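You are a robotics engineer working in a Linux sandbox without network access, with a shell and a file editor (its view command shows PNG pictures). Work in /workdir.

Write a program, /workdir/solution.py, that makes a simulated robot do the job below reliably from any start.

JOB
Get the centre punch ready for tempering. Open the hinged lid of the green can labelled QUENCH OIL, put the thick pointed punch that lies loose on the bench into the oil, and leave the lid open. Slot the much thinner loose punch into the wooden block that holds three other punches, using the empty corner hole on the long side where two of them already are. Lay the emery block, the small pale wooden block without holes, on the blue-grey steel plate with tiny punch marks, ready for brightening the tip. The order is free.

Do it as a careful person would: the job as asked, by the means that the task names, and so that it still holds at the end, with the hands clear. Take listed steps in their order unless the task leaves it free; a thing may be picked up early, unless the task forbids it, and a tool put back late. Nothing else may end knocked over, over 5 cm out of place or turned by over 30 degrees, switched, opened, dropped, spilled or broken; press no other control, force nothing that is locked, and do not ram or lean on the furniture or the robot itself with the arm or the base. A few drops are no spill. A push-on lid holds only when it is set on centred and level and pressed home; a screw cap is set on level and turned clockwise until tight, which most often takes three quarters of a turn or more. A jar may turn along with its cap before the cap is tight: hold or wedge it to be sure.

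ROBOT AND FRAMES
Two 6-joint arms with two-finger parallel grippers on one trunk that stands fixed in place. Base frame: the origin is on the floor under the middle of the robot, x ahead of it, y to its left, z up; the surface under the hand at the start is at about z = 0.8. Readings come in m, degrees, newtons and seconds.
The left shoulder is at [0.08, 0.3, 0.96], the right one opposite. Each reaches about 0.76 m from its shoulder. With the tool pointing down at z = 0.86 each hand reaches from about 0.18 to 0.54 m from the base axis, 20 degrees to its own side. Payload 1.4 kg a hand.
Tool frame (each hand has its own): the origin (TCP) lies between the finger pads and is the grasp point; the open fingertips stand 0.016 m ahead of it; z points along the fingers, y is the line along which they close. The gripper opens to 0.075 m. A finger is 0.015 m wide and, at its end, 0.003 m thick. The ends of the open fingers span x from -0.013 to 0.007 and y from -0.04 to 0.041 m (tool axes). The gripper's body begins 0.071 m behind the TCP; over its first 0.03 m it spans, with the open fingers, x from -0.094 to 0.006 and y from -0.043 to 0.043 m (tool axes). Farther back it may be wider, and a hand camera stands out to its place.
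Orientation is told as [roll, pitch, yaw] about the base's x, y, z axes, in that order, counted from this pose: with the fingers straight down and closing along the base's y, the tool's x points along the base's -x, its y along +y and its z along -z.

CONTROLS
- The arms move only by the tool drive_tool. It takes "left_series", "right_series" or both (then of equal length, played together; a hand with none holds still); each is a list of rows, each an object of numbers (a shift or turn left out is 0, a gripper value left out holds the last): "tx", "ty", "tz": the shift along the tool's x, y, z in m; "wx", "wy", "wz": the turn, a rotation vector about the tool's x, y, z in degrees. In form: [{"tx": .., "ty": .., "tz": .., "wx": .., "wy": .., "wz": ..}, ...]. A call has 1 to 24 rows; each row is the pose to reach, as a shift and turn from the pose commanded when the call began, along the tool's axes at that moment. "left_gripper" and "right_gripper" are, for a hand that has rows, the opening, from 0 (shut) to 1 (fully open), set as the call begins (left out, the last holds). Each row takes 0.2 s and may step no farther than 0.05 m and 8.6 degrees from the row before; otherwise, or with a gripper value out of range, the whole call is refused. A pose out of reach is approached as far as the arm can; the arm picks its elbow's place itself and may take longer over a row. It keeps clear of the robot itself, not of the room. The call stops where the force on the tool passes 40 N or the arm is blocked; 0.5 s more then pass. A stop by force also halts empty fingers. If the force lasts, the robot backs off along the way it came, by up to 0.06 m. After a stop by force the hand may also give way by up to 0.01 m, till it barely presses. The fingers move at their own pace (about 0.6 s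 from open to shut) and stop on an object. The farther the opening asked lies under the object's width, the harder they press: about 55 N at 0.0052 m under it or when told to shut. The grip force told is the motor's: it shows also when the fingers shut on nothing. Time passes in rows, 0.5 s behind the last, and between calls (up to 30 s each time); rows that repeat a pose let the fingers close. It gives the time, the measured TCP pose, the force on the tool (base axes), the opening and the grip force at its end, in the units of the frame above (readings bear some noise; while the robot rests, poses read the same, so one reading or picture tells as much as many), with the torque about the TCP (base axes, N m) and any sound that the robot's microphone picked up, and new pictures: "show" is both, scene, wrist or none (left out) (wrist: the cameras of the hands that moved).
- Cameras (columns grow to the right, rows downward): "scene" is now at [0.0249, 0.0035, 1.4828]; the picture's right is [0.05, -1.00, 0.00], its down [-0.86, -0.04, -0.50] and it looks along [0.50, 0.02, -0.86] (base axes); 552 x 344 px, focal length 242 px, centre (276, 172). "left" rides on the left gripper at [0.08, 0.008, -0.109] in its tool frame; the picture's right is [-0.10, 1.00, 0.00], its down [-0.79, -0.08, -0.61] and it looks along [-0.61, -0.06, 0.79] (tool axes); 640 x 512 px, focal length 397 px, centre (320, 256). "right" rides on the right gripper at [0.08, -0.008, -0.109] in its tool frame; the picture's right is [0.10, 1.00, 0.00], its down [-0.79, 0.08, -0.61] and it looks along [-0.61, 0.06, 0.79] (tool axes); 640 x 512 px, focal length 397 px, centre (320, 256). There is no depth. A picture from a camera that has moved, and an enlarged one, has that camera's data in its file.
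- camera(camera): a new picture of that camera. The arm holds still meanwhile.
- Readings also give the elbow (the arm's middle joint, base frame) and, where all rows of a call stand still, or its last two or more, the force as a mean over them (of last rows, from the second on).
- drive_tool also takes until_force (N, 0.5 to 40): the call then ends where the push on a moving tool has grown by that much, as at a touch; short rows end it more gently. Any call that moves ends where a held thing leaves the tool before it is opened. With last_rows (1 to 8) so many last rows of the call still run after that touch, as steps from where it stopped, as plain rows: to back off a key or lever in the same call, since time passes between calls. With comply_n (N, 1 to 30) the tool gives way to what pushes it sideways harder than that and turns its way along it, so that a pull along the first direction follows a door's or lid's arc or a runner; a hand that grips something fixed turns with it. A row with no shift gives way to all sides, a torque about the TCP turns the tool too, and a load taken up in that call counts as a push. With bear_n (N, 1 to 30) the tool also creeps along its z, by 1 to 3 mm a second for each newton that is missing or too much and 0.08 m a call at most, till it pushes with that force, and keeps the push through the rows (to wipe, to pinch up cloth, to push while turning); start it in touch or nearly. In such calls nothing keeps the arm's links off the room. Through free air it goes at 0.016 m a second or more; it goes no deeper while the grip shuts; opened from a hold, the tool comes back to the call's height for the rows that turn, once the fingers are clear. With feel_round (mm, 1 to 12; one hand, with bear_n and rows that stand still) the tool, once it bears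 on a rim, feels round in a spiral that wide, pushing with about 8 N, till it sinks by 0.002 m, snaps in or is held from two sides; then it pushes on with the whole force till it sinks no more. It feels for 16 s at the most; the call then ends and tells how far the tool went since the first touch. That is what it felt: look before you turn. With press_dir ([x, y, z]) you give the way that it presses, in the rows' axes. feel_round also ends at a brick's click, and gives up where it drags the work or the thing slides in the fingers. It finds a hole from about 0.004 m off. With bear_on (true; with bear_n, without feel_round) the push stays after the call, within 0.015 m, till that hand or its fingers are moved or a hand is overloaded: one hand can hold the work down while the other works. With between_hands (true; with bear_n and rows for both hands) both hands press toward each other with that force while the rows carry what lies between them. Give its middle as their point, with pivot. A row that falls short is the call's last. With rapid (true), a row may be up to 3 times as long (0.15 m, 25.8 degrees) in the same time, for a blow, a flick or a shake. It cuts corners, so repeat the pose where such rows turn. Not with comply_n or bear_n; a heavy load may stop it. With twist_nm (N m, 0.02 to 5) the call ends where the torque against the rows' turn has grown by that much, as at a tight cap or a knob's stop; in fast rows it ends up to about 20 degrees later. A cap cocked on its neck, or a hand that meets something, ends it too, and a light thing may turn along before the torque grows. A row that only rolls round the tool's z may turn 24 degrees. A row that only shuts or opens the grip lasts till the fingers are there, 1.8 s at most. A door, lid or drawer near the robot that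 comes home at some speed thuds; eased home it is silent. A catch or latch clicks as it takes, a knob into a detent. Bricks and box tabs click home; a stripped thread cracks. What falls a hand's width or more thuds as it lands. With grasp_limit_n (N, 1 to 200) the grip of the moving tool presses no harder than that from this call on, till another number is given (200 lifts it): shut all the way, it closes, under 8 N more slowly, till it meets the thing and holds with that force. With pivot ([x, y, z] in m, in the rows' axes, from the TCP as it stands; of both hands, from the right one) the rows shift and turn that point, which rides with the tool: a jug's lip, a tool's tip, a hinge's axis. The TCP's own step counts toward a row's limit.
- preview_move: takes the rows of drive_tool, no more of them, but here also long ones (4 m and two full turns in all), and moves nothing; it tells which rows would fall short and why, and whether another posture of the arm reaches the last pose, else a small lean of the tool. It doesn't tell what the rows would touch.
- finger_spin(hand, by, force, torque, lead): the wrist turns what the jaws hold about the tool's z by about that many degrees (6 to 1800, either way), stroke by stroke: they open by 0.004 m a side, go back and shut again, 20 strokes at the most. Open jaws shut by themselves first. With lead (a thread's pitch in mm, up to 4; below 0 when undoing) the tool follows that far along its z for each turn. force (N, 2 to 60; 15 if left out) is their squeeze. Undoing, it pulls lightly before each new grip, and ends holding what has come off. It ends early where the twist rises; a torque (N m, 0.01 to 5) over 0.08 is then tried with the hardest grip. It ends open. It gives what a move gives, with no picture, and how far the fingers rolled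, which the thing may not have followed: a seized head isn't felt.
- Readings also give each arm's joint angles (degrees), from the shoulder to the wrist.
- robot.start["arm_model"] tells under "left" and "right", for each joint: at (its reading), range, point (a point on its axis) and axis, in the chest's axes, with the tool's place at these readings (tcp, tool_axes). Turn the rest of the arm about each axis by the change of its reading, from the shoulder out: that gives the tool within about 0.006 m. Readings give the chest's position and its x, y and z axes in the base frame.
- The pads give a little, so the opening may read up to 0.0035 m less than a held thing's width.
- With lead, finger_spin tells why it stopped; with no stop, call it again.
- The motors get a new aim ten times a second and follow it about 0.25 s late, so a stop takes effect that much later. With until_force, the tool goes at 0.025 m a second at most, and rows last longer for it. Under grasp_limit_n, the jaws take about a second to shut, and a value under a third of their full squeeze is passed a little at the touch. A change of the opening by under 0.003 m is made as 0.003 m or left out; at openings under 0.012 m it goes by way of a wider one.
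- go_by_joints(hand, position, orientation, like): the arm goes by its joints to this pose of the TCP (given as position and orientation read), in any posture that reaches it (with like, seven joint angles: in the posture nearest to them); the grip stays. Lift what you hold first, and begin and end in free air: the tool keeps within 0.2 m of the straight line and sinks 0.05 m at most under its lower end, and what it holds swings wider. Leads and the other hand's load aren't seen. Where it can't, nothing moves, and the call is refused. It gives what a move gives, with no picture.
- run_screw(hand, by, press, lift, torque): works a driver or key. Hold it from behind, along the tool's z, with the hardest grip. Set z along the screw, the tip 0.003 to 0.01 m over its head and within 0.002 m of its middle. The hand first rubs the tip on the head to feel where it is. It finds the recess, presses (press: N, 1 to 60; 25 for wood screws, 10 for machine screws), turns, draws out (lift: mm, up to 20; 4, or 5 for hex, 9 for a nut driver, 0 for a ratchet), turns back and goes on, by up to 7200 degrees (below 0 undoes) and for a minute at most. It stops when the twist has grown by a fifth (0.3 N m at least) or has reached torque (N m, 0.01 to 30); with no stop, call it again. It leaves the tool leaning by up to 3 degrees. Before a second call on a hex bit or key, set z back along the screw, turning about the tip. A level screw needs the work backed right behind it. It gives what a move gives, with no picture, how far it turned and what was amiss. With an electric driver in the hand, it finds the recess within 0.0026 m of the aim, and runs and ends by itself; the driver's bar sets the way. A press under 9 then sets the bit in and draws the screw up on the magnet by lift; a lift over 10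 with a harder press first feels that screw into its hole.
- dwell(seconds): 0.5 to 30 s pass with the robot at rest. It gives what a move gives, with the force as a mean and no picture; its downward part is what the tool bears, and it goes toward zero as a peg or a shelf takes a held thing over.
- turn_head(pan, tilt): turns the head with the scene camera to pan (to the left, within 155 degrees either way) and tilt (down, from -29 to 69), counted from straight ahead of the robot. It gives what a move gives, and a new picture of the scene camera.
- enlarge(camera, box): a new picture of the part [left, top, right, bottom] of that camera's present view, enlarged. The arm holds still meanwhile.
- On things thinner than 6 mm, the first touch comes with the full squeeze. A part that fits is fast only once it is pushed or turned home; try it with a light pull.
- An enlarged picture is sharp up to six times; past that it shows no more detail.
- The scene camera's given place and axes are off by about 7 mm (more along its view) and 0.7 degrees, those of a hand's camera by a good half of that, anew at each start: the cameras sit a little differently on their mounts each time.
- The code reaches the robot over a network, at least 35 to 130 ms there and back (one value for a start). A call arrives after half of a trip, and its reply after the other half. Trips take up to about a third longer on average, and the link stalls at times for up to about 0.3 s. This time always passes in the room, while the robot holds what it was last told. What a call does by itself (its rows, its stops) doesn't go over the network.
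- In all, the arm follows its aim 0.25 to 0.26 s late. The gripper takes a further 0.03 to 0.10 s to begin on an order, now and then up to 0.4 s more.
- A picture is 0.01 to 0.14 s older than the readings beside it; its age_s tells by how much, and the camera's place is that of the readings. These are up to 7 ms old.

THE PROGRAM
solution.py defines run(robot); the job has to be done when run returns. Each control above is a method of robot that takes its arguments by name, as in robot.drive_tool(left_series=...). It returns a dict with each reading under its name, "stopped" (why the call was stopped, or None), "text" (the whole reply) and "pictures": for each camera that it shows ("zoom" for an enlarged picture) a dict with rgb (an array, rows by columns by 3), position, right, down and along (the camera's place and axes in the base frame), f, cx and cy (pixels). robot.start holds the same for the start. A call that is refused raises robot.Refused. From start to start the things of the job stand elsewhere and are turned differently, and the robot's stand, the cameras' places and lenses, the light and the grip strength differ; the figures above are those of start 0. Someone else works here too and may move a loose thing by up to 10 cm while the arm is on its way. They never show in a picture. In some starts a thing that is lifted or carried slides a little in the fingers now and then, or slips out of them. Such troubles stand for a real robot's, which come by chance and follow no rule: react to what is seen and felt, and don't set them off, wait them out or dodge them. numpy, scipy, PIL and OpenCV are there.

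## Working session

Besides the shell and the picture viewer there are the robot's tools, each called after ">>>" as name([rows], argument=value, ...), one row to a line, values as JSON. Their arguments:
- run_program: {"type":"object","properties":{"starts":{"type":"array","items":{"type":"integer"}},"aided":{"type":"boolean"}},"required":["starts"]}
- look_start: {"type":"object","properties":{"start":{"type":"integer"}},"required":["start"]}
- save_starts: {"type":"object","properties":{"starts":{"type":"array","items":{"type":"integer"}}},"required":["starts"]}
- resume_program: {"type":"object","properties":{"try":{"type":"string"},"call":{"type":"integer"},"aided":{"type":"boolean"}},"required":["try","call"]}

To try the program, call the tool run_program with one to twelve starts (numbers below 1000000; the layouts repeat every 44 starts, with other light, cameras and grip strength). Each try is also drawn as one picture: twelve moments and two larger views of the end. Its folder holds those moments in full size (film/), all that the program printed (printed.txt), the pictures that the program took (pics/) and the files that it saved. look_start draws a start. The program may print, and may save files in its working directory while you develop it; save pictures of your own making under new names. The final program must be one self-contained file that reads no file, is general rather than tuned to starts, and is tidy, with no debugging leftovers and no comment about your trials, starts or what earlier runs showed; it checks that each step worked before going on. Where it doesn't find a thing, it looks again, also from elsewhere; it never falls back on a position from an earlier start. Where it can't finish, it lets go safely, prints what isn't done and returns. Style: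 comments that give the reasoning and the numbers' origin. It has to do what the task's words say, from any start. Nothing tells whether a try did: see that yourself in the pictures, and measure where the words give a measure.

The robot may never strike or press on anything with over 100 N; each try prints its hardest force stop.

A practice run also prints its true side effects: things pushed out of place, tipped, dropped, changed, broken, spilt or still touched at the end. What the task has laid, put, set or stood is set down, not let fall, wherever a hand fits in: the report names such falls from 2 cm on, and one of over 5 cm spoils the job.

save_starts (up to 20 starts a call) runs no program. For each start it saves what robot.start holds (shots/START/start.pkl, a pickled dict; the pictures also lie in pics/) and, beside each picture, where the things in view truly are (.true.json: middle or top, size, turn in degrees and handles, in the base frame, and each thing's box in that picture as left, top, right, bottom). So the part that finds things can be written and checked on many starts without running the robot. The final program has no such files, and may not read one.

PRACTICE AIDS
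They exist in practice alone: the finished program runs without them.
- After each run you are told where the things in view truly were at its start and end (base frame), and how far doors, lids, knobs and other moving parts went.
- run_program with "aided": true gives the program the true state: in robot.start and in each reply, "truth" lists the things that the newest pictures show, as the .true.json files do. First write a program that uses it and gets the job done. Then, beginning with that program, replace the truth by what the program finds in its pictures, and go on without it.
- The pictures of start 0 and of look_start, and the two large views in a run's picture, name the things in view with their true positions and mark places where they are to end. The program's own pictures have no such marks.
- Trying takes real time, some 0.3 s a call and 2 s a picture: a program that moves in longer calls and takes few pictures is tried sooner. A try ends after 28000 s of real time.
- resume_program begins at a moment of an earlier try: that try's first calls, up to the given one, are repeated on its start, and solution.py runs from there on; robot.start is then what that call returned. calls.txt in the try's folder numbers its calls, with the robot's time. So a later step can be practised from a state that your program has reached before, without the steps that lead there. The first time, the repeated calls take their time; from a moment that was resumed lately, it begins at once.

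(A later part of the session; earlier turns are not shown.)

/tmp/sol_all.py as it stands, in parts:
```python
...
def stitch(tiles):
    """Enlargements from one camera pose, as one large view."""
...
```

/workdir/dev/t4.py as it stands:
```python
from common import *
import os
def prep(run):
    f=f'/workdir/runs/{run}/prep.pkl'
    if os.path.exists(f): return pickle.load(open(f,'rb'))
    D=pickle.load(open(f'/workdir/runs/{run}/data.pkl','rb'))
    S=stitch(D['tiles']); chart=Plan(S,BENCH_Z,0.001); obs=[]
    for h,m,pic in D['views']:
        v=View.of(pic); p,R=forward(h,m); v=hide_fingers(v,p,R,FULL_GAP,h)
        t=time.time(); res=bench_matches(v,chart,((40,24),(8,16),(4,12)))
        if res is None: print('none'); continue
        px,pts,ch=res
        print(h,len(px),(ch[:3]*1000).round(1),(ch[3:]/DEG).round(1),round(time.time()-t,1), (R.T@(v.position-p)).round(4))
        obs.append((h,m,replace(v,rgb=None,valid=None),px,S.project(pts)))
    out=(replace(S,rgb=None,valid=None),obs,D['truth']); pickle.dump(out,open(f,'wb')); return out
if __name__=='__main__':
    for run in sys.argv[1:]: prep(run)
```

```bash
cd /workdir; cat dev/parts/p2_route.py dev/parts/p3_arm.py dev/parts/p4_view.py
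```

```text
# -------------------------------------------------------------------- routes

# How far the hand moves for one radian of each joint, roughly.
JOINT_LEVER = np.array([0.5, 0.55, 0.4, 0.25, 0.18, 0.13])


def between(a, b, step=0.012):
    """Joint poses on the line from a to b, both ends included."""
    return np.linspace(a, b, int(norm((b - a) * JOINT_LEVER) / step) + 2)


def route(hand, start, goal, gap, shapes, load=None, margin=0.025):
    """Joint waypoints from start to goal that keep clear of the shapes.

    The straight line if it is free, else two random trees grown till they
    meet and then shortened. The margin tapers toward the ends, which may
    themselves lie close to something.
    """
    ends = np.array([start, goal])
    at_ends = clearance(hand, ends, gap, shapes, load) - 0.003

    def free(a, b):
        q = between(a, b)
        need = (at_ends + 0.15 * norm((q[:, None] - ends) * JOINT_LEVER)).min(1)
        return (clearance(hand, q, gap, shapes, load) >= np.minimum(need, margin)).all()

    if free(start, goal):
        return ends
    rng = np.random.default_rng(0)
    # Detours go over things rather than round them: up at the shoulder and elbow.
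    low = np.maximum(ends.min(0) - np.array([12, 35, 30, 35, 25, 25]) * DEG, Q_MIN + 8 * DEG)
    high = np.minimum(ends.max(0) + np.array([12, 5, 35, 35, 25, 25]) * DEG, Q_MAX - 8 * DEG)
    low[2] = max(low[2], 25 * DEG)
    trees = [[[start]], [[goal]]]       # each node is kept as its path from the root

    def grow(tree, target, stride):
        path = min(tree, key=lambda p: norm((p[-1] - target) * JOINT_LEVER))
        distance = norm((target - path[-1]) * JOINT_LEVER)
        node = path[-1] + (target - path[-1]) * min(1.0, stride / max(distance, 1e-9))
        if not free(path[-1], node):
            return None
        tree.append(path + [node])
        return tree[-1]

    for attempt in range(1500):
        near, far = trees[attempt % 2], trees[1 - attempt % 2]
        branch = grow(near, rng.uniform(low, high), rng.choice([0.04, 0.12, 0.3]))
        other = branch and grow(far, branch[-1], np.inf)
        if other:
            path = branch + other[-2::-1]
            path = path[::-1] if attempt % 2 else path
            for _ in range(40):
                dense = np.concatenate([between(a, b, 0.03)[1:] for a, b in zip(path, path[1:])])
                owner = np.concatenate([[k] * (len(between(a, b, 0.03)) - 1)
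                                        for k, (a, b) in enumerate(zip(path, path[1:]))])
                i, j = np.sort(rng.integers(len(dense), size=2))
                if owner[i] < owner[j] and free(dense[i], dense[j]):
                    path = path[:owner[i] + 1] + [dense[i], dense[j]] + path[owner[j] + 1:]
    raise Trouble(f"no free way for the {hand} arm")


# ------------------------------------------------------------------ the arms

def load_moments(hand, q):
    """Level distances of the weight that shoulder, elbow and wrist hold up."""
    shoulder, elbow, pitch, centre, _, rot = links(hand, q)
    out = heading(-SIDE[hand] * q[..., 0])
    mass = centre + 0.04 * rot[..., 2]
    wrist = ((mass - pitch) * out).sum(-1)
    fore = wrist + 1.6 * ((pitch - elbow) * out).sum(-1)
    upper = fore + 2.8 * ((elbow - shoulder) * out).sum(-1)
    zero = np.zeros_like(wrist)
    return np.stack([zero, upper, fore, wrist, zero, zero], -1)


class Arm:
    """One arm. Plans are in true joint angles; the motors read a little
    differently, and friction makes each joint stop short of its command."""

    def __init__(self, robot, hand):
        self.robot, self.hand = robot, hand
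        self.offset = np.zeros(6)       # true minus read joint angles
        self.sag = np.zeros(6)          # and the part of that which grows with load
        self.drag = np.ones((2, 6))     # friction as a share of its usual size, down and up
        self.read(robot.start)
        self.aim = self.motor.copy()    # the joint angles last commanded
        self.aim_known = False

    def read(self, reply):
        self.motor = np.array(reply[f"{self.hand}_joint angles"])[REAL_JOINTS] * DEG
        self.gap = reply[f"{self.hand}_finger_gap"]
        return reply

    def error(self, q):
        return self.offset + self.sag * load_moments(self.hand, q)

    @property
    def q(self):
        return self.motor + self.error(self.motor)

    @property
    def pose(self):
        return forward(self.hand, self.q)

    def friction(self, q):
        """How far each joint trails its command in slow motion, as measured."""
        return (np.array([0.33, 0.35, 0.3, 0.5, 0.4, 0.33])
                + np.array([0, 0.75, 0.9, 0, 0, 0]) * abs(load_moments(self.hand, q))) * DEG

    def send(self, aims, **options):
        """Command these joint angles row by row; the reply of the last call."""
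        for first in range(0, len(aims), 24):
            batch = aims[first:first + 24]
            origin, axes = forward(self.hand, self.aim)
            pos, rot = forward(self.hand, batch)
            rows = np.hstack([(pos - origin) @ axes, Rotation.from_matrix(axes.T @ rot).as_rotvec(degrees=True)])
            series = [dict(zip(("tx", "ty", "tz", "wx", "wy", "wz"), row)) for row in rows.tolist()]
            reply = self.read(self.robot.drive_tool(**{f"{self.hand}_series": series}, **options))
            self.aim = batch[-1]
            LOG.append(('send',self.hand,batch.copy(),self.motor.copy(),reply[f"{self.hand}_force"],reply["stopped"]))  #DEV
            if reply["stopped"] or "out of reach" in reply["text"]:
                self.aim, self.aim_known = self.motor.copy(), False
                return reply["stopped"] or "out of reach"
        return None

    def follow(self, path, speed=0.15, opening=None, **options):
        """Move along joint waypoints, easing in and out; why it stopped, or None."""
        path = np.concatenate([[self.motor], path - self.error(path)])
        path = np.concatenate([between(a, b, 0.004) for a, b in zip(path, path[1:])])
        pos, rot = forward(self.hand, path)
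        turned = Rotation.from_matrix(flip(rot[:-1]) @ rot[1:]).magnitude()
        # A row may turn 8.6 degrees for its 0.05 m, which makes 0.33 m to the radian.
        length = np.r_[0, np.cumsum(np.maximum(norm(np.diff(pos, axis=0)), 0.33 * turned) + 1e-9)]
        cruise = speed * 0.2
        marks = [0.0]
        while marks[-1] < length[-1]:
            left = length[-1] - marks[-1]
            marks.append(marks[-1] + min(cruise, 0.004 + marks[-1], 0.0015 + 0.45 * left))
        rows = np.stack([np.interp(marks, length, column) for column in path.T], 1)
        # Lead each joint by its friction, in the direction it is going.
        lead = np.clip((self.aim - self.motor) / self.friction(self.motor), -1, 1)
        aims = []
        for before, row in zip(rows, rows[1:]):
            lead = np.clip(lead + np.clip((row - before) / (0.1 * DEG), -1, 1), -1, 1)
            aims.append(row + lead * self.friction(row) * np.where(lead > 0, self.drag[1], self.drag[0]))
        if opening is not None:
            options[f"{self.hand}_gripper"] = opening / FULL_GAP
        stop = self.send(np.clip(aims, Q_MIN, Q_MAX), **options)
        LOG.append(('follow',self.hand,rows[-1].copy(),self.motor.copy(),lead.copy(),self.aim.copy(),speed,stop))  #DEV
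        return stop

    def resync(self):
        """After a stop the commanded pose is not known; set it outright."""
        pos, rot = forward(self.hand, self.motor)
        like = np.insert(self.motor / DEG, 2, 0.0)
        try:
            reply = self.robot.go_by_joints(
                hand=self.hand, position=pos.tolist(), like=like.tolist(),
                orientation=Rotation.from_matrix(rot @ TOOL_DOWN).as_euler("xyz", degrees=True).tolist())
        except self.robot.Refused:
            return
        self.aim, self.aim_known = self.motor.copy(), True
        self.read(reply)

    def grip(self, opening, force=200):
        """Set the fingers with the arm standing still."""
        self.send(np.array([self.aim]), grasp_limit_n=force, **{f"{self.hand}_gripper": opening / FULL_GAP})


# --------------------------------------------------------------------- views

@dataclass
class View:
    """A picture with its camera: `axes` has the columns right, down and along."""
    rgb: np.ndarray
    valid: np.ndarray
    position: np.ndarray
    axes: np.ndarray
    f: float
    centre: np.ndarray

    @classmethod
    def of(cls, picture):
        axes = np.stack([picture["right"], picture["down"], picture["along"]], 1)
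        rgb = np.asarray(picture["rgb"])
        # The given centre counts from the picture's corner, half a pixel before pixel 0.
        return cls(rgb, np.ones(rgb.shape[:2], bool), np.array(picture["position"], float),
                   Rotation.from_matrix(axes).as_matrix(), picture["f"],
                   np.array([picture["cx"], picture["cy"]]) - 0.5)

    def project(self, points):
        local = (points - self.position) @ self.axes
        return self.centre + self.f * local[..., :2] / np.maximum(local[..., 2:], 1e-3)

    def rays(self, pixels):
        flat = (np.asarray(pixels) - self.centre) / self.f
        return np.concatenate([flat, np.ones_like(flat[..., :1])], -1) @ self.axes.T

    def on_level(self, pixels, z):
        rays = self.rays(pixels)
        return self.position + rays * ((z - self.position[2]) / rays[..., 2:])

    def nudged(self, change):
        """The camera shifted and turned a little, in its own axes."""
        return replace(self, position=self.position + self.axes @ change[:3],
                       axes=self.axes @ Rotation.from_rotvec(change[3:6]).as_matrix())


def stitch(tiles):
    """Enlargements from one camera pose, as one large view."""
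    views = [View.of(tile) for tile in tiles]
    first = views[0]
    size = np.array(first.rgb.shape[1::-1])
    low = np.min([-v.centre * first.f / v.f for v in views], 0)
    width, height = np.max([(size - v.centre) * first.f / v.f - low for v in views], 0).astype(int)
    rgb, valid = np.zeros((height, width, 3), np.uint8), np.zeros((height, width), bool)
    for v in views:
        scale = first.f / v.f
        shift = np.c_[scale * np.eye(2), -v.centre * scale - low]
        inside = cv2.warpAffine(np.full(v.valid.shape, 255, np.uint8), shift, (width, height)) == 255
        rgb[inside] = cv2.warpAffine(v.rgb, shift, (width, height), flags=cv2.INTER_CUBIC,
                                     borderMode=cv2.BORDER_REPLICATE)[inside]
        valid |= inside
    return View(rgb, valid, first.position, first.axes, first.f, -low)


def sample(image, pixels):
    """The image at these pixels, interpolated; zero outside."""
    flat = np.clip(pixels, -10, 30000).astype(np.float32).reshape(-1, 2)
    padded = np.pad(flat, ((0, -len(flat) % 1024), (0, 0))).reshape(-1, 1024, 2)
    values = cv2.remap(image, padded, None, cv2.INTER_LINEAR).reshape((-1,) + image.shape[2:])
    return values[:len(flat)].reshape(pixels.shape[:-1] + image.shape[2:])


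def blur(image, sigma):
    return cv2.GaussianBlur(image, (0, 0), sigma)


# The part of the bench that the arms can reach, as x and y ranges.
WORKSPACE = np.array([(0.2, 0.9), (-0.55, 0.7)])


class Plan:
    """A view redrawn as seen from straight above, true to scale at the level z.
    Rows run along the base's x, columns along its y."""

    def __init__(self, view, z, cell, area=WORKSPACE):
        self.cell, self.origin = cell, np.array(area)[:, 0]
        xs, ys = (np.arange(low, high, cell) for low, high in area)
        self.points = np.stack(np.broadcast_arrays(xs[:, None], ys[None, :], z), -1)
        self.pixels = view.project(self.points)
        # Smooth first where several pixels fall into one cell.
        shrink = view.f * cell / max(norm(self.points.mean((0, 1)) - view.position), 0.1)
        rgb = view.rgb.astype(np.float32)
        self.rgb = sample(blur(rgb, 0.35 * shrink) if shrink > 1.5 else rgb, self.pixels)
        self.valid = sample(view.valid.astype(np.float32), self.pixels) > 0.99

    def texture(self):
        """The specks and blotches alone, free of lighting."""
        grey, weight = np.log(self.rgb.mean(-1) + 10), self.valid.astype(np.float32)
        fine, coarse = (blur(grey * weight, s) / (blur(weight, s) + 1e-6) for s in (1, 6))
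        return np.clip(fine - coarse, -0.15, 0.15) * weight


def hide_fingers(view, pos, rot, gap, hand):
    """Mark the hand itself, at the given tool pose, as not to be looked at."""
    mask = np.ones(view.valid.shape, np.uint8)
    rail = BODY[:16, :3] + [0.013, 0, 0.013]
    for part in np.split(finger_points(gap), 2) + [rail * [1, 2.5, 1]]:
        outline = cv2.convexHull(view.project(pos + part @ rot.T).astype(np.int32))
        cv2.fillConvexPoly(mask, outline, 0)
        cv2.polylines(mask, [outline], True, 0, 31)
    return replace(view, valid=view.valid & (mask > 0))


def bench_matches(view, chart, searches):
    """Pixels of a hand's picture and the spots on the chart that they show.

    Patches of bench are compared from above. Each search is a range and a
    patch radius in cells, and begins from the camera pose that the last found.
    """
    change, reference = np.zeros(6), chart.texture()
    area = np.stack([chart.origin, chart.origin + (np.array(reference.shape) - 0.5) * chart.cell], 1)
    for reach, radius in searches:
        moved = view.nudged(change)
        plan = Plan(moved, BENCH_Z, chart.cell, area)
        # Far away the view is too flat to match.
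        plan.valid &= norm(plan.points - moved.position) < min(0.55, 3.3 * (moved.position[2] - BENCH_Z))
        texture = plan.texture()
        whole = cv2.erode((plan.valid & chart.valid).astype(np.uint8), np.ones((2 * radius + 1,) * 2, np.uint8))
        border = reach + radius
        spots = np.argwhere(whole[border:-border:radius, border:-border:radius]) * radius + border
        pixels, points = [], []
        for i, j in spots[::len(spots) // 300 + 1]:
            score = cv2.matchTemplate(reference[i - border:i + border + 1, j - border:j + border + 1],
                                      texture[i - radius:i + radius + 1, j - radius:j + radius + 1],
                                      cv2.TM_CCOEFF_NORMED)
            _, best, _, (b, a) = cv2.minMaxLoc(score)
            if best > 0.45 and 0 < min(a, b) and max(a, b) < 2 * reach:
                fine = [(low - high) / (2 * (low + high - 2 * best) - 1e-9) for low, high in
                        ((score[a - 1, b], score[a + 1, b]), (score[a, b - 1], score[a, b + 1]))]
                pixels.append(plan.pixels[i, j])
                points.append(plan.points[i, j] + chart.cell * np.array([a + fine[0] - reach, b + fine[1] - reach, 0]))
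        if len(points) < 12:
            return None
        pixels, points = np.array(pixels), np.array(points)
        _, agree = cv2.findHomography(pixels, points[:, :2] * 1000, cv2.RANSAC, 1.5)
        if agree is None or agree.sum() < 12:
            return None
        pixels, points = pixels[agree.ravel() > 0], points[agree.ravel() > 0]
        change = least_squares(lambda c: np.r_[(view.nudged(c).project(points) - pixels).ravel(),
                                               c[:3] / 0.01, c[3:] / 0.1], change, loss="soft_l1").x
    miss = norm(view.nudged(change).project(points) - pixels)
    good = miss < 2.0
    return (pixels[good], points[good], change) if good.sum() >= 12 and np.median(miss) < 1.0 else None
```

```bash
cd /workdir; cat dev/common.py dev/exp4.py; echo ------; cat dev/t5.py; echo -----; cat dev/t3.py
```

```text
import sys,glob,json,pickle,time
sys.path.insert(0,'/workdir/dev')
import numpy as np
np.set_printoptions(suppress=True,linewidth=200,precision=3)
def source():
    return ''.join(open(f).read() for f in sorted(glob.glob('/workdir/dev/parts/p*.py')))
open('/tmp/sol_all.py','w').write(source())
sys.path.insert(0,'/tmp')
from sol_all import *
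from tab import truth
from mont import mont
def things_from(T):
    W={}
    for k,n in (('thin','medium pin punch'),('thick','stout centre punch'),('emery','emery block'),('plate','scribed steel plate')):
        if n in T: W[k]=Thing(k,*T[n]['centre'][:2],T[n]['yaw']*DEG)
    W['can']=Thing('can',*T['oil quench can']['centre'][:2],(T['oil quench can']['yaw']-90)*DEG,0.0)
    W['rack']=Thing('rack',*T['punch block']['centre'][:2],0.0,-1.0)
    return W
def layout(s): return things_from(truth(s%44))
import pickle
def things_from(T):
    W={}
    for k,n in (('thin','medium pin punch'),('thick','stout centre punch'),('emery','emery block'),('plate','scribed steel plate')):
        if n in T: W[k]=Thing(k,*T[n]['centre'][:2],T[n]['yaw']*DEG)
    W['can']=Thing('can',*T['oil quench can']['centre'][:2],(T['oil quench can']['yaw']-90)*DEG,0.0)
    W['rack']=Thing('rack',*T['punch block']['centre'][:2],0.0,-1.0)
    return W
PARK=np.array([-65,-10,100,50,90,0])*DEG
def rise(arm):
    p,R=arm.pose
    q,sl=inverse(arm.hand,p+np.linspace(0.01,0.05,5)[:,None]*UP,R)
    q=q[np.logical_and.accumulate(sl>0.2)] if sl[0]>0.2 else arm.q[None]
    arm.follow(q)
    top=q[-1].copy(); top[1]-=25*DEG
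    arm.follow(top[None],opening=0.0)
    mid=PARK.copy(); mid[0]=top[0]
    arm.follow(np.array([mid,PARK]),speed=0.2,opening=FULL_GAP)
    arm.resync()
def survey(robot,base):
    pts=np.array([(x,y,z) for x,z in ((0.22,0.8),(0.9,0.8),(0.8,1.03)) for y in (-0.5,0.68)])
    u=base.project(pts); lo=np.maximum(u.min(0),0); hi=np.minimum(u.max(0),[551,343])
    zoom=1150/base.f; w=int(round(552/zoom/8))*8; h=int(w*344/552)
    tiles=[]
    for y in np.linspace(lo[1],hi[1]-h,int(np.ceil((hi[1]-lo[1])/(h-2)))):
        for x in np.linspace(lo[0],hi[0]-w,int(np.ceil((hi[0]-lo[0])/(w-2)))):
            tiles.append(robot.enlarge(camera='scene',box=[int(x),int(y),int(x)+w,int(y)+h])['pictures']['zoom'])
    return tiles
def run(robot):
    arms={h:Arm(robot,h) for h in HANDS}
    for a in arms.values(): rise(a)
    r=robot.turn_head(pan=8,tilt=52)
    T={t['name']:t for t in robot.start['truth']+r['truth']}
    W=things_from(T); sh=obstacles(W)
    D=dict(truth=T,base=r['pictures']['scene'],tiles=survey(robot,View.of(r['pictures']['scene'])),views=[])
    rng=np.random.default_rng(1)
    edge=W['rack'].x-0.2
    for h,a in arms.items():
        n=0
        while n<NV:
            p=np.array([rng.uniform(edge+0.0,0.68),SIDE[h]*rng.uniform(-0.1,0.35),rng.uniform(0.86,1.05)])
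            R=tool_axes(rng.uniform(-2.3,2.3),rng.uniform(-0.5,0.9),rng.uniform(-0.5,0.5))
            q,sl=inverse(h,p,R)
            if sl<0.7 or clearance(h,q,FULL_GAP,sh)<0.04: continue
            cam=p+R@[0.08,0,-0.109]; d=R@[-0.33,0,0.94]
            if d[2]>-0.45: continue
            g=cam+d*(0.8-cam[2])/d[2]
            if not(edge+0.08<g[0]<0.76 and abs(g[1]-W['rack'].y+0.25)<0.42): continue
            try: path=route(h,a.q,q,FULL_GAP,sh,margin=0.035)
            except Trouble: continue
            st=a.follow(path[1:],speed=0.2)
            if st: print(st); a.resync()
            r=robot.camera(camera=h); n+=1
            D['views'].append((h,a.motor.copy(),r['pictures'][h]))
            print(h,(q/DEG).round(),((a.motor-q)/DEG).round(2),((a.pose[0]-p)*1000).round(1))
        a.follow(route(h,a.q,PARK,FULL_GAP,sh,margin=0.035)[1:],speed=0.2)
    D['log']=LOG
    pickle.dump(D,open('data.pkl','wb'))
LOG=[]
NV=16
------
from common import *
from t4 import prep
# nominal mount
for h in HANDS:
    A=[];P=[]
    for s in range(44):
        d=pickle.load(open(f'/workdir/shots/{s}/start.pkl','rb'))
        p=np.array(d[h+'_position']);R=Rotation.from_euler('xyz',d[h+'_orientation'],degrees=True).as_matrix()@TOOL_DOWN
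        v=View.of(d['pictures'][h]); A.append(Rotation.from_matrix(R.T@v.axes)); P.append(R.T@(v.position-p))
    A=Rotation.concatenate(A); print(h,np.mean(P,0)*1000,np.std(P,0)*1000,A.mean().as_matrix().round(4).tolist(),(A*A.mean().inv()).as_rotvec(degrees=True).std(0),A.mean().as_euler('ZYZ',degrees=True))
    globals()['M_'+h]=(np.mean(P,0),A.mean().as_matrix())
def fit(run,feat,verbose=True):
    S,obs,T=prep(run)
    O=[]
    for h,m,v,px,spx in obs:
        mp,mR=globals()['M_'+h]; R=v.axes@mR.T; p=v.position-R@mp
        q=inverse(h,p,R)[0]; k=len(px)//40+1
        O.append((h,q,v,px[::k],spx[::k]))
    nf=feat('left',O[0][1]).shape[1]; na=6+nf; n=6+2*na
    def cam(x,h,q,v,loc=None):
        a=x[6+na*(h=='right'):][:na]
        qq=q+feat(h,q)@a[6:]+(0 if loc is None else loc)
        p,R=forward(h,qq); mp,mR=globals()['M_'+h]
        return replace(v,position=p+R@mp,axes=R@mR).nudged(a[:6]),p,R
    def res(x):
        Sc=S.nudged(x[:6]); out=[x[:3]/0.005,x[3:6]/(0.5*DEG)]
        for k in (0,1):
            a=x[6+na*k:][:na]; out+=[a[:3]/0.003,a[3:6]/(0.3*DEG),a[6:]/(4*DEG)]
        for i,(h,q,v,px,spx) in enumerate(O):
            loc=x[n+6*i:][:6]
            out+=[((cam(x,h,q,v,loc)[0].project(Sc.on_level(spx,BENCH_Z))-px)/0.7).ravel(),loc/(0.2*DEG)]
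        return np.concatenate(out)
    r=least_squares(res,np.zeros(n+6*len(O)),x_scale=0.01); x=r.x
    loc=x[n:].reshape(-1,6); e=np.array([cam(x,h,q,v,loc[i])[1]-cam(x,h,q,v)[1] for i,(h,q,v,_,_) in enumerate(O)])
    print(run,'cost',round(r.cost),'scene',x[:3]*1000,x[3:6]/DEG,'loc rms',loc.std(0)/DEG,'tcp rms',e.std(0)*1000)
    for k in (0,1):
        a=x[6+na*k:][:na]; print('  mount',a[:3]*1000,a[3:6]/DEG,'par',a[6:]/DEG)
    return O,loc,x
f0=lambda h,q:np.eye(6)
f1=lambda h,q:np.c_[np.eye(6),np.diag(load_moments(h,q))[:,1:4]]
if __name__=='__main__':
  for run in ('010_start0','010_start16'):
    fit(run,f0); O,loc,x=fit(run,f1)
    if run=='010_start0':
      for o,l in zip(O,loc): print(o[0],(o[1]/DEG).round(),(l/DEG).round(2))
-----
from common import *
def knob_grip(can,ang,spin,tilt):
    hinge,ax=lid_frame(can,ang)
    rot=ax@tool_axes(spin,tilt)
    return hinge+apply(ax,KNOB_MIDDLE)-apply(rot,[-0.004,0,0]),rot
ANG=np.arange(0,101,10)*DEG; SP=np.arange(-180,180,10)*DEG; TI=np.arange(-120,121,10)*DEG
def feas(hand,W):
    can=W['can']; base=obstacles(W,['can'])+can_solids(can)
    F=np.zeros((len(ANG),len(SP),len(TI)),bool)
    sp,ti=grid(SP,TI)
    for k,a in enumerate(ANG):
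        q,sl=inverse(hand,*knob_grip(can,a,sp,ti)); ok=sl>0.4
        c=np.full(len(q),-1.); c[ok]=clearance(hand,q[ok],0.035,base+lid_solids(can,a,False))
        F[k]=(c>0.005).reshape(F.shape[1:])
    return F
def dp(F,ws=1.0,wt=1.0):
    C=np.where(F[0],0,np.inf); reach=0
    for k in range(1,len(ANG)):
        N=np.full(C.shape,np.inf)
        for i in range(-2,3):
            for j in range(-2,3):
                S=np.roll(C,i,0); S=np.pad(S,((0,0),(2,2)),constant_values=np.inf)[:,2+j:2+j+len(TI)]
                N=np.minimum(N,S+10*np.hypot(ws*i,wt*j))
        N=np.where(F[k],N,np.inf)
        if not np.isfinite(N).any(): return ANG[k-1]/DEG,C.min()
        C=N
    return 100,C.min()
for s in range(44):
    W=layout(s); o=[]
    for h in HANDS:
        F=feas(h,W); rigid=np.logical_and.accumulate(F,0).any((1,2)).sum()*10-10
        o.append('%s rigid to %3d, dp %3d slip %4.0f n0 %3d'%(h[0],rigid,*dp(F),F[0].sum()))
    print(s,'%.2f %.2f %4.0f'%(W['can'].x,W['can'].y,wrap(W['can'].yaw)/DEG),o)
```

```bash
cd /workdir; cat dev/t4.py dev/t6.py dev/tab.py dev/mont.py; ls runs; ls shots/0 shots/0/pics; python3 -c "
import json;print(json.dumps(json.load(open('shots/0/pics/'+sorted(__import__('os').listdir('shots/0/pics'))[-1])))[:300])" 2>/dev/null; cat shots/0/pics/*scene*.true.json | head -c 3000
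```

```text
from common import *
import os
def prep(run):
    f=f'/workdir/runs/{run}/prep.pkl'
    if os.path.exists(f): return pickle.load(open(f,'rb'))
    D=pickle.load(open(f'/workdir/runs/{run}/data.pkl','rb'))
    S=stitch(D['tiles']); chart=Plan(S,BENCH_Z,0.001); obs=[]
    for h,m,pic in D['views']:
        v=View.of(pic); p,R=forward(h,m); v=hide_fingers(v,p,R,FULL_GAP,h)
        t=time.time(); res=bench_matches(v,chart,((40,24),(8,16),(4,12)))
        if res is None: print('none'); continue
        px,pts,ch=res
        print(h,len(px),(ch[:3]*1000).round(1),(ch[3:]/DEG).round(1),round(time.time()-t,1), (R.T@(v.position-p)).round(4))
        obs.append((h,m,replace(v,rgb=None,valid=None),px,S.project(pts)))
    out=(replace(S,rgb=None,valid=None),obs,D['truth']); pickle.dump(out,open(f,'wb')); return out
if __name__=='__main__':
    for run in sys.argv[1:]: prep(run)
from t5 import *
import cv2
ims=[]
for run in ('010_start0','010_start16'):
    O,loc,x=fit(run,f1); D=pickle.load(open(f'/workdir/runs/{run}/data.pkl','rb'))
    for k,h in enumerate(HANDS):
        a=x[6+15*k:][:15]; mp,mR=globals().get('M_'+h) or getattr(sys.modules['t5'],'M_'+h)
        pics=[p for hh,m,p in D['views'] if hh==h]
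        v=replace(View.of(pics[0]),position=mp,axes=mR)
        med=np.median([p['rgb'] for p in pics],0).astype(np.uint8)
        for side in (1,-1):
            pts=np.array([(xx,side*(0.0375+t),z) for xx,z,t in ((0.007,0.016,0),(0.007,0.016,0.003),(-0.008,0.016,0),(0.007,0,0),(0.007,-0.02,0),(-0.022,0,0))])
            u0=v.project(pts);u1=v.nudged(a[:6]).project(pts)
            c=np.round(v.project(pts[3])).astype(int)
            crop=cv2.resize(np.clip(med[c[1]-70:c[1]+70,c[0]-50:c[0]+50]*1.8,0,255).astype(np.uint8),None,fx=4,fy=4,interpolation=cv2.INTER_CUBIC)
            for u,col in ((u0,(255,0,0)),(u1,(0,255,0))):
                for w in u: cv2.circle(crop,tuple(((w-c+[50,70]+0.5)*4).astype(int).tolist()),3,col,-1)
            ims.append(crop)
mont(ims,4,'m.png',0.9)
import json,pickle,glob
def truth(s):
    T={}
    for c in ('left','right','scene'):
        for t in json.load(open(f'/workdir/shots/{s}/pics/000_{c}.true.json'))['things']:
            T[t['name']]=t
    return T
if __name__=='__main__':
  names=set()
  for s in range(44):
    T=truth(s); names|=set(T)
    d=pickle.load(open(f'shots/{s}/start.pkl','rb'))
    def f(n):
        t=T.get(n)
        if not t: return '   --none--         '
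        c=t.get('centre') or t.get('top')
        return '%.3f %6.3f %4d'%(c[0],c[1],t.get('yaw',0))
    print(s,'|',' | '.join(f(n) for n in ['oil quench can','stout centre punch','medium pin punch','emery block','scribed steel plate','punch block','second punch block hole']), T['oil quench can']['foot_top_z'], d['head pan, tilt'])
  print(names)
  for s in range(44):
    T=truth(s)
    d=pickle.load(open(f'shots/{s}/start.pkl','rb'))
    l=T['quench can lid']
    print(s,l['centre'],l['handles'],l['axis'],l['pivot'],l['now'],l['shut_open'],[T[n]['size'] for n in ['oil quench can','stout centre punch','medium pin punch','emery block','scribed steel plate'] if n in T],d['left_position'],d['right_position'], d['chest position'])
import pickle,sys,cv2,numpy as np
def mont(ims,cols,out,scale=1):
    h=max(i.shape[0] for i in ims);w=max(i.shape[1] for i in ims)
    rows=(len(ims)+cols-1)//cols
    M=np.zeros((rows*h,cols*w,3),np.uint8)
    for k,i in enumerate(ims):
        M[k//cols*h:k//cols*h+i.shape[0],k%cols*w:k%cols*w+i.shape[1]]=i
    if scale!=1: M=cv2.resize(M,None,fx=scale,fy=scale,interpolation=cv2.INTER_AREA if scale<1 else cv2.INTER_CUBIC)
    cv2.imwrite(out,M[:,:,::-1])
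if __name__=='__main__':
    ims=[]
    for s in (0,2,14,17,23,32):
        d=pickle.load(open(f'shots/{s}/start.pkl','rb'))
        ims.append(cv2.resize(d['pictures']['scene']['rgb'],None,fx=1.5,fy=1.5,interpolation=cv2.INTER_CUBIC))
    mont(ims,2,'dev/m.png')
002_start1
005_start0
006_start0
007_start8
008_start14
008_start8
009_start8
010_start0
010_start16
shots/0:
pics
start.pkl

shots/0/pics:
000_left.json
000_left.png
000_left.true.json
000_right.json
000_right.png
000_right.true.json
000_scene.json
000_scene.png
000_scene.true.json
{"time_s": 0.0, "things": [{"name": "quench can lid", "centre": [0.556, 0.017, 0.986], "handles": [[0.584, 0.015, 1.01]], "moves": "turns", "axis": [-0.06, -1.0, 0.0], "pivot": [0.495, 0.021, 0.984], "now": -0.0, "shut_open": [0.0, 105.0], "box": [260, 81, 299, 116]}, {"name": "stout centre punch", 
{"time_s": 0.0, "things": [{"name": "quench can lid", "centre": [0.556, 0.017, 0.986], "handles": [[0.584, 0.015, 1.01]], "moves": "turns", "axis": [-0.06, -1.0, 0.0], "pivot": [0.495, 0.021, 0.984], "now": -0.0, "shut_open": [0.0, 105.0], "box": [260, 81, 299, 116]}, {"name": "stout centre punch", "centre": [0.377, 0.068, 0.811], "size": [0.116, 0.022, 0.022], "yaw": 115.0, "tilt": 0, "foot_top_z": [0.8, 0.822], "box": [243, 173, 278, 188]}, {"name": "oil quench can", "centre": [0.554, 0.017, 0.89], "size": [0.12, 0.12, 0.18], "yaw": 86.0, "tilt": 0, "foot_top_z": [0.8, 0.98], "box": [260, 106, 297, 154]}, {"name": "medium pin punch", "centre": [0.359, 0.298, 0.807], "size": [0.12, 0.014, 0.014], "yaw": 58.0, "tilt": 0, "foot_top_z": [0.8, 0.814], "box": [173, 174, 202, 194]}, {"name": "second punch block hole", "top": [0.488, 0.289, 0.812], "size": [0.028, 0.028], "yaw": -90.0}, {"name": "emery block", "centre": [0.46, -0.255, 0.811], "size":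 [0.11, 0.042, 0.023], "yaw": 135.0, "tilt": 0, "foot_top_z": [0.8, 0.823], "box": [345, 148, 371, 177]}, {"name": "scribed steel plate", "centre": [0.699, -0.146, 0.806], "size": [0.1, 0.07, 0.012], "yaw": 81.0, "tilt": 0, "foot_top_z": [0.8, 0.812], "box": [309, 99, 338, 118]}, {"name": "medium flat-nosed punch", "centre": [0.53, 0.289, 0.877], "size": [0.13, 0.02, 0.02], "yaw": -7.0, "tilt": 90, "foot_top_z": [0.812, 0.942]}, {"name": "punch block", "centre": [0.53, 0.31, 0.83], "size": [0.09, 0.135, 0.06], "yaw": -90.0, "tilt": 0, "foot_top_z": [0.8, 0.86], "box": [172, 115, 212, 157]}, {"name": "short flat-nosed punch", "centre": [0.572, 0.289, 0.872], "size": [0.12, 0.019, 0.019], "yaw": -18.0, "tilt": 90, "foot_top_z": [0.812, 0.932], "box": [192, 105, 203, 123]}, {"name": "long flat-nosed punch", "centre": [0.572, 0.331, 0.887], "size": [0.15, 0.022, 0.022], "yaw": -17.0, "tilt": 90, "foot_top_z": [0.812, 0.962], "box": [176, 99, 189, 118]}, {"name": "punch drawer", "centre": [0.52, 0.489, 0.692], "handles": [[0.33, 0.49, 0.7]], "moves": "slides", "axis": [-1.0, 0.0, 0.0], "now": 0.0, "shut_open": [0.0, 0.33], "box": [116, 192, 225, 206]}, {"name": "abrasives drawer", "centre": [0.52, -0.08, 0.692], "handles": [[0.33, -0.079, 0.7]], "moves": "slides", "axis": [-1.0, 0.0, 0.0], "now": 0.0, "shut_open": [0.0, 0.33], "box": [225, 197, 385, 212]}, {"name": "wire brush", "centre": [0.767, 0.409, 0.814], "size": [0.266, 0.03, 0.04], "yaw": -86.0, "tilt": 83, "foot_top_z": [0.797, 0.832], "handles": [[0.749, 0.484, 0.816]], "box": [179, 85, 216, 96]}, {"name": "forge gas knob", "centre": [0.787, -0.288, 0.835], "handles": [[0.778, -0.288, 0.835]], "moves": "turns", "axis": [1.0, 0.0, 0.0], "pivot": [0.796, -0.288, 0.835], "now": 0.0, "shut_open": [0.0, 160.0], "box": [355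, 82, 366, 94]}, {"name": "rusty steel plate", "centre": [0.76, -0.535, 0.805], "size": [0.13, 0.08, 0.01], "yaw": -2.0, "tilt": 0, "foot_top_z": [0.8, 0.81]}]}
```

View /workdir/start0/pics/000_scene.png

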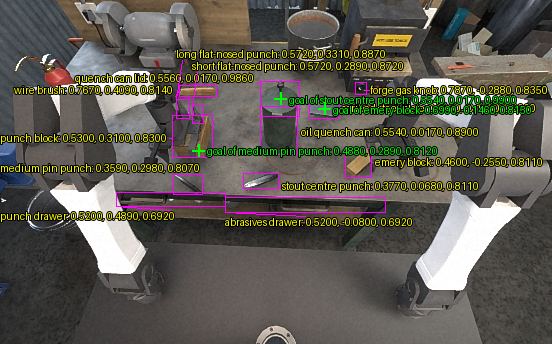

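```bash
cd /workdir/dev; cat > t7.py <<'E'
from common import *
D=pickle.load(open('/workdir/runs/010_start0/data.pkl','rb'))
S=stitch(D['tiles']); print(len(D['tiles']),S.rgb.shape,S.f)
cv2.imwrite('m.png',S.rgb[:,:,::-1])
E
python3 t7.py
```

```text
16 (1093, 1945, 3) 1111.8
```

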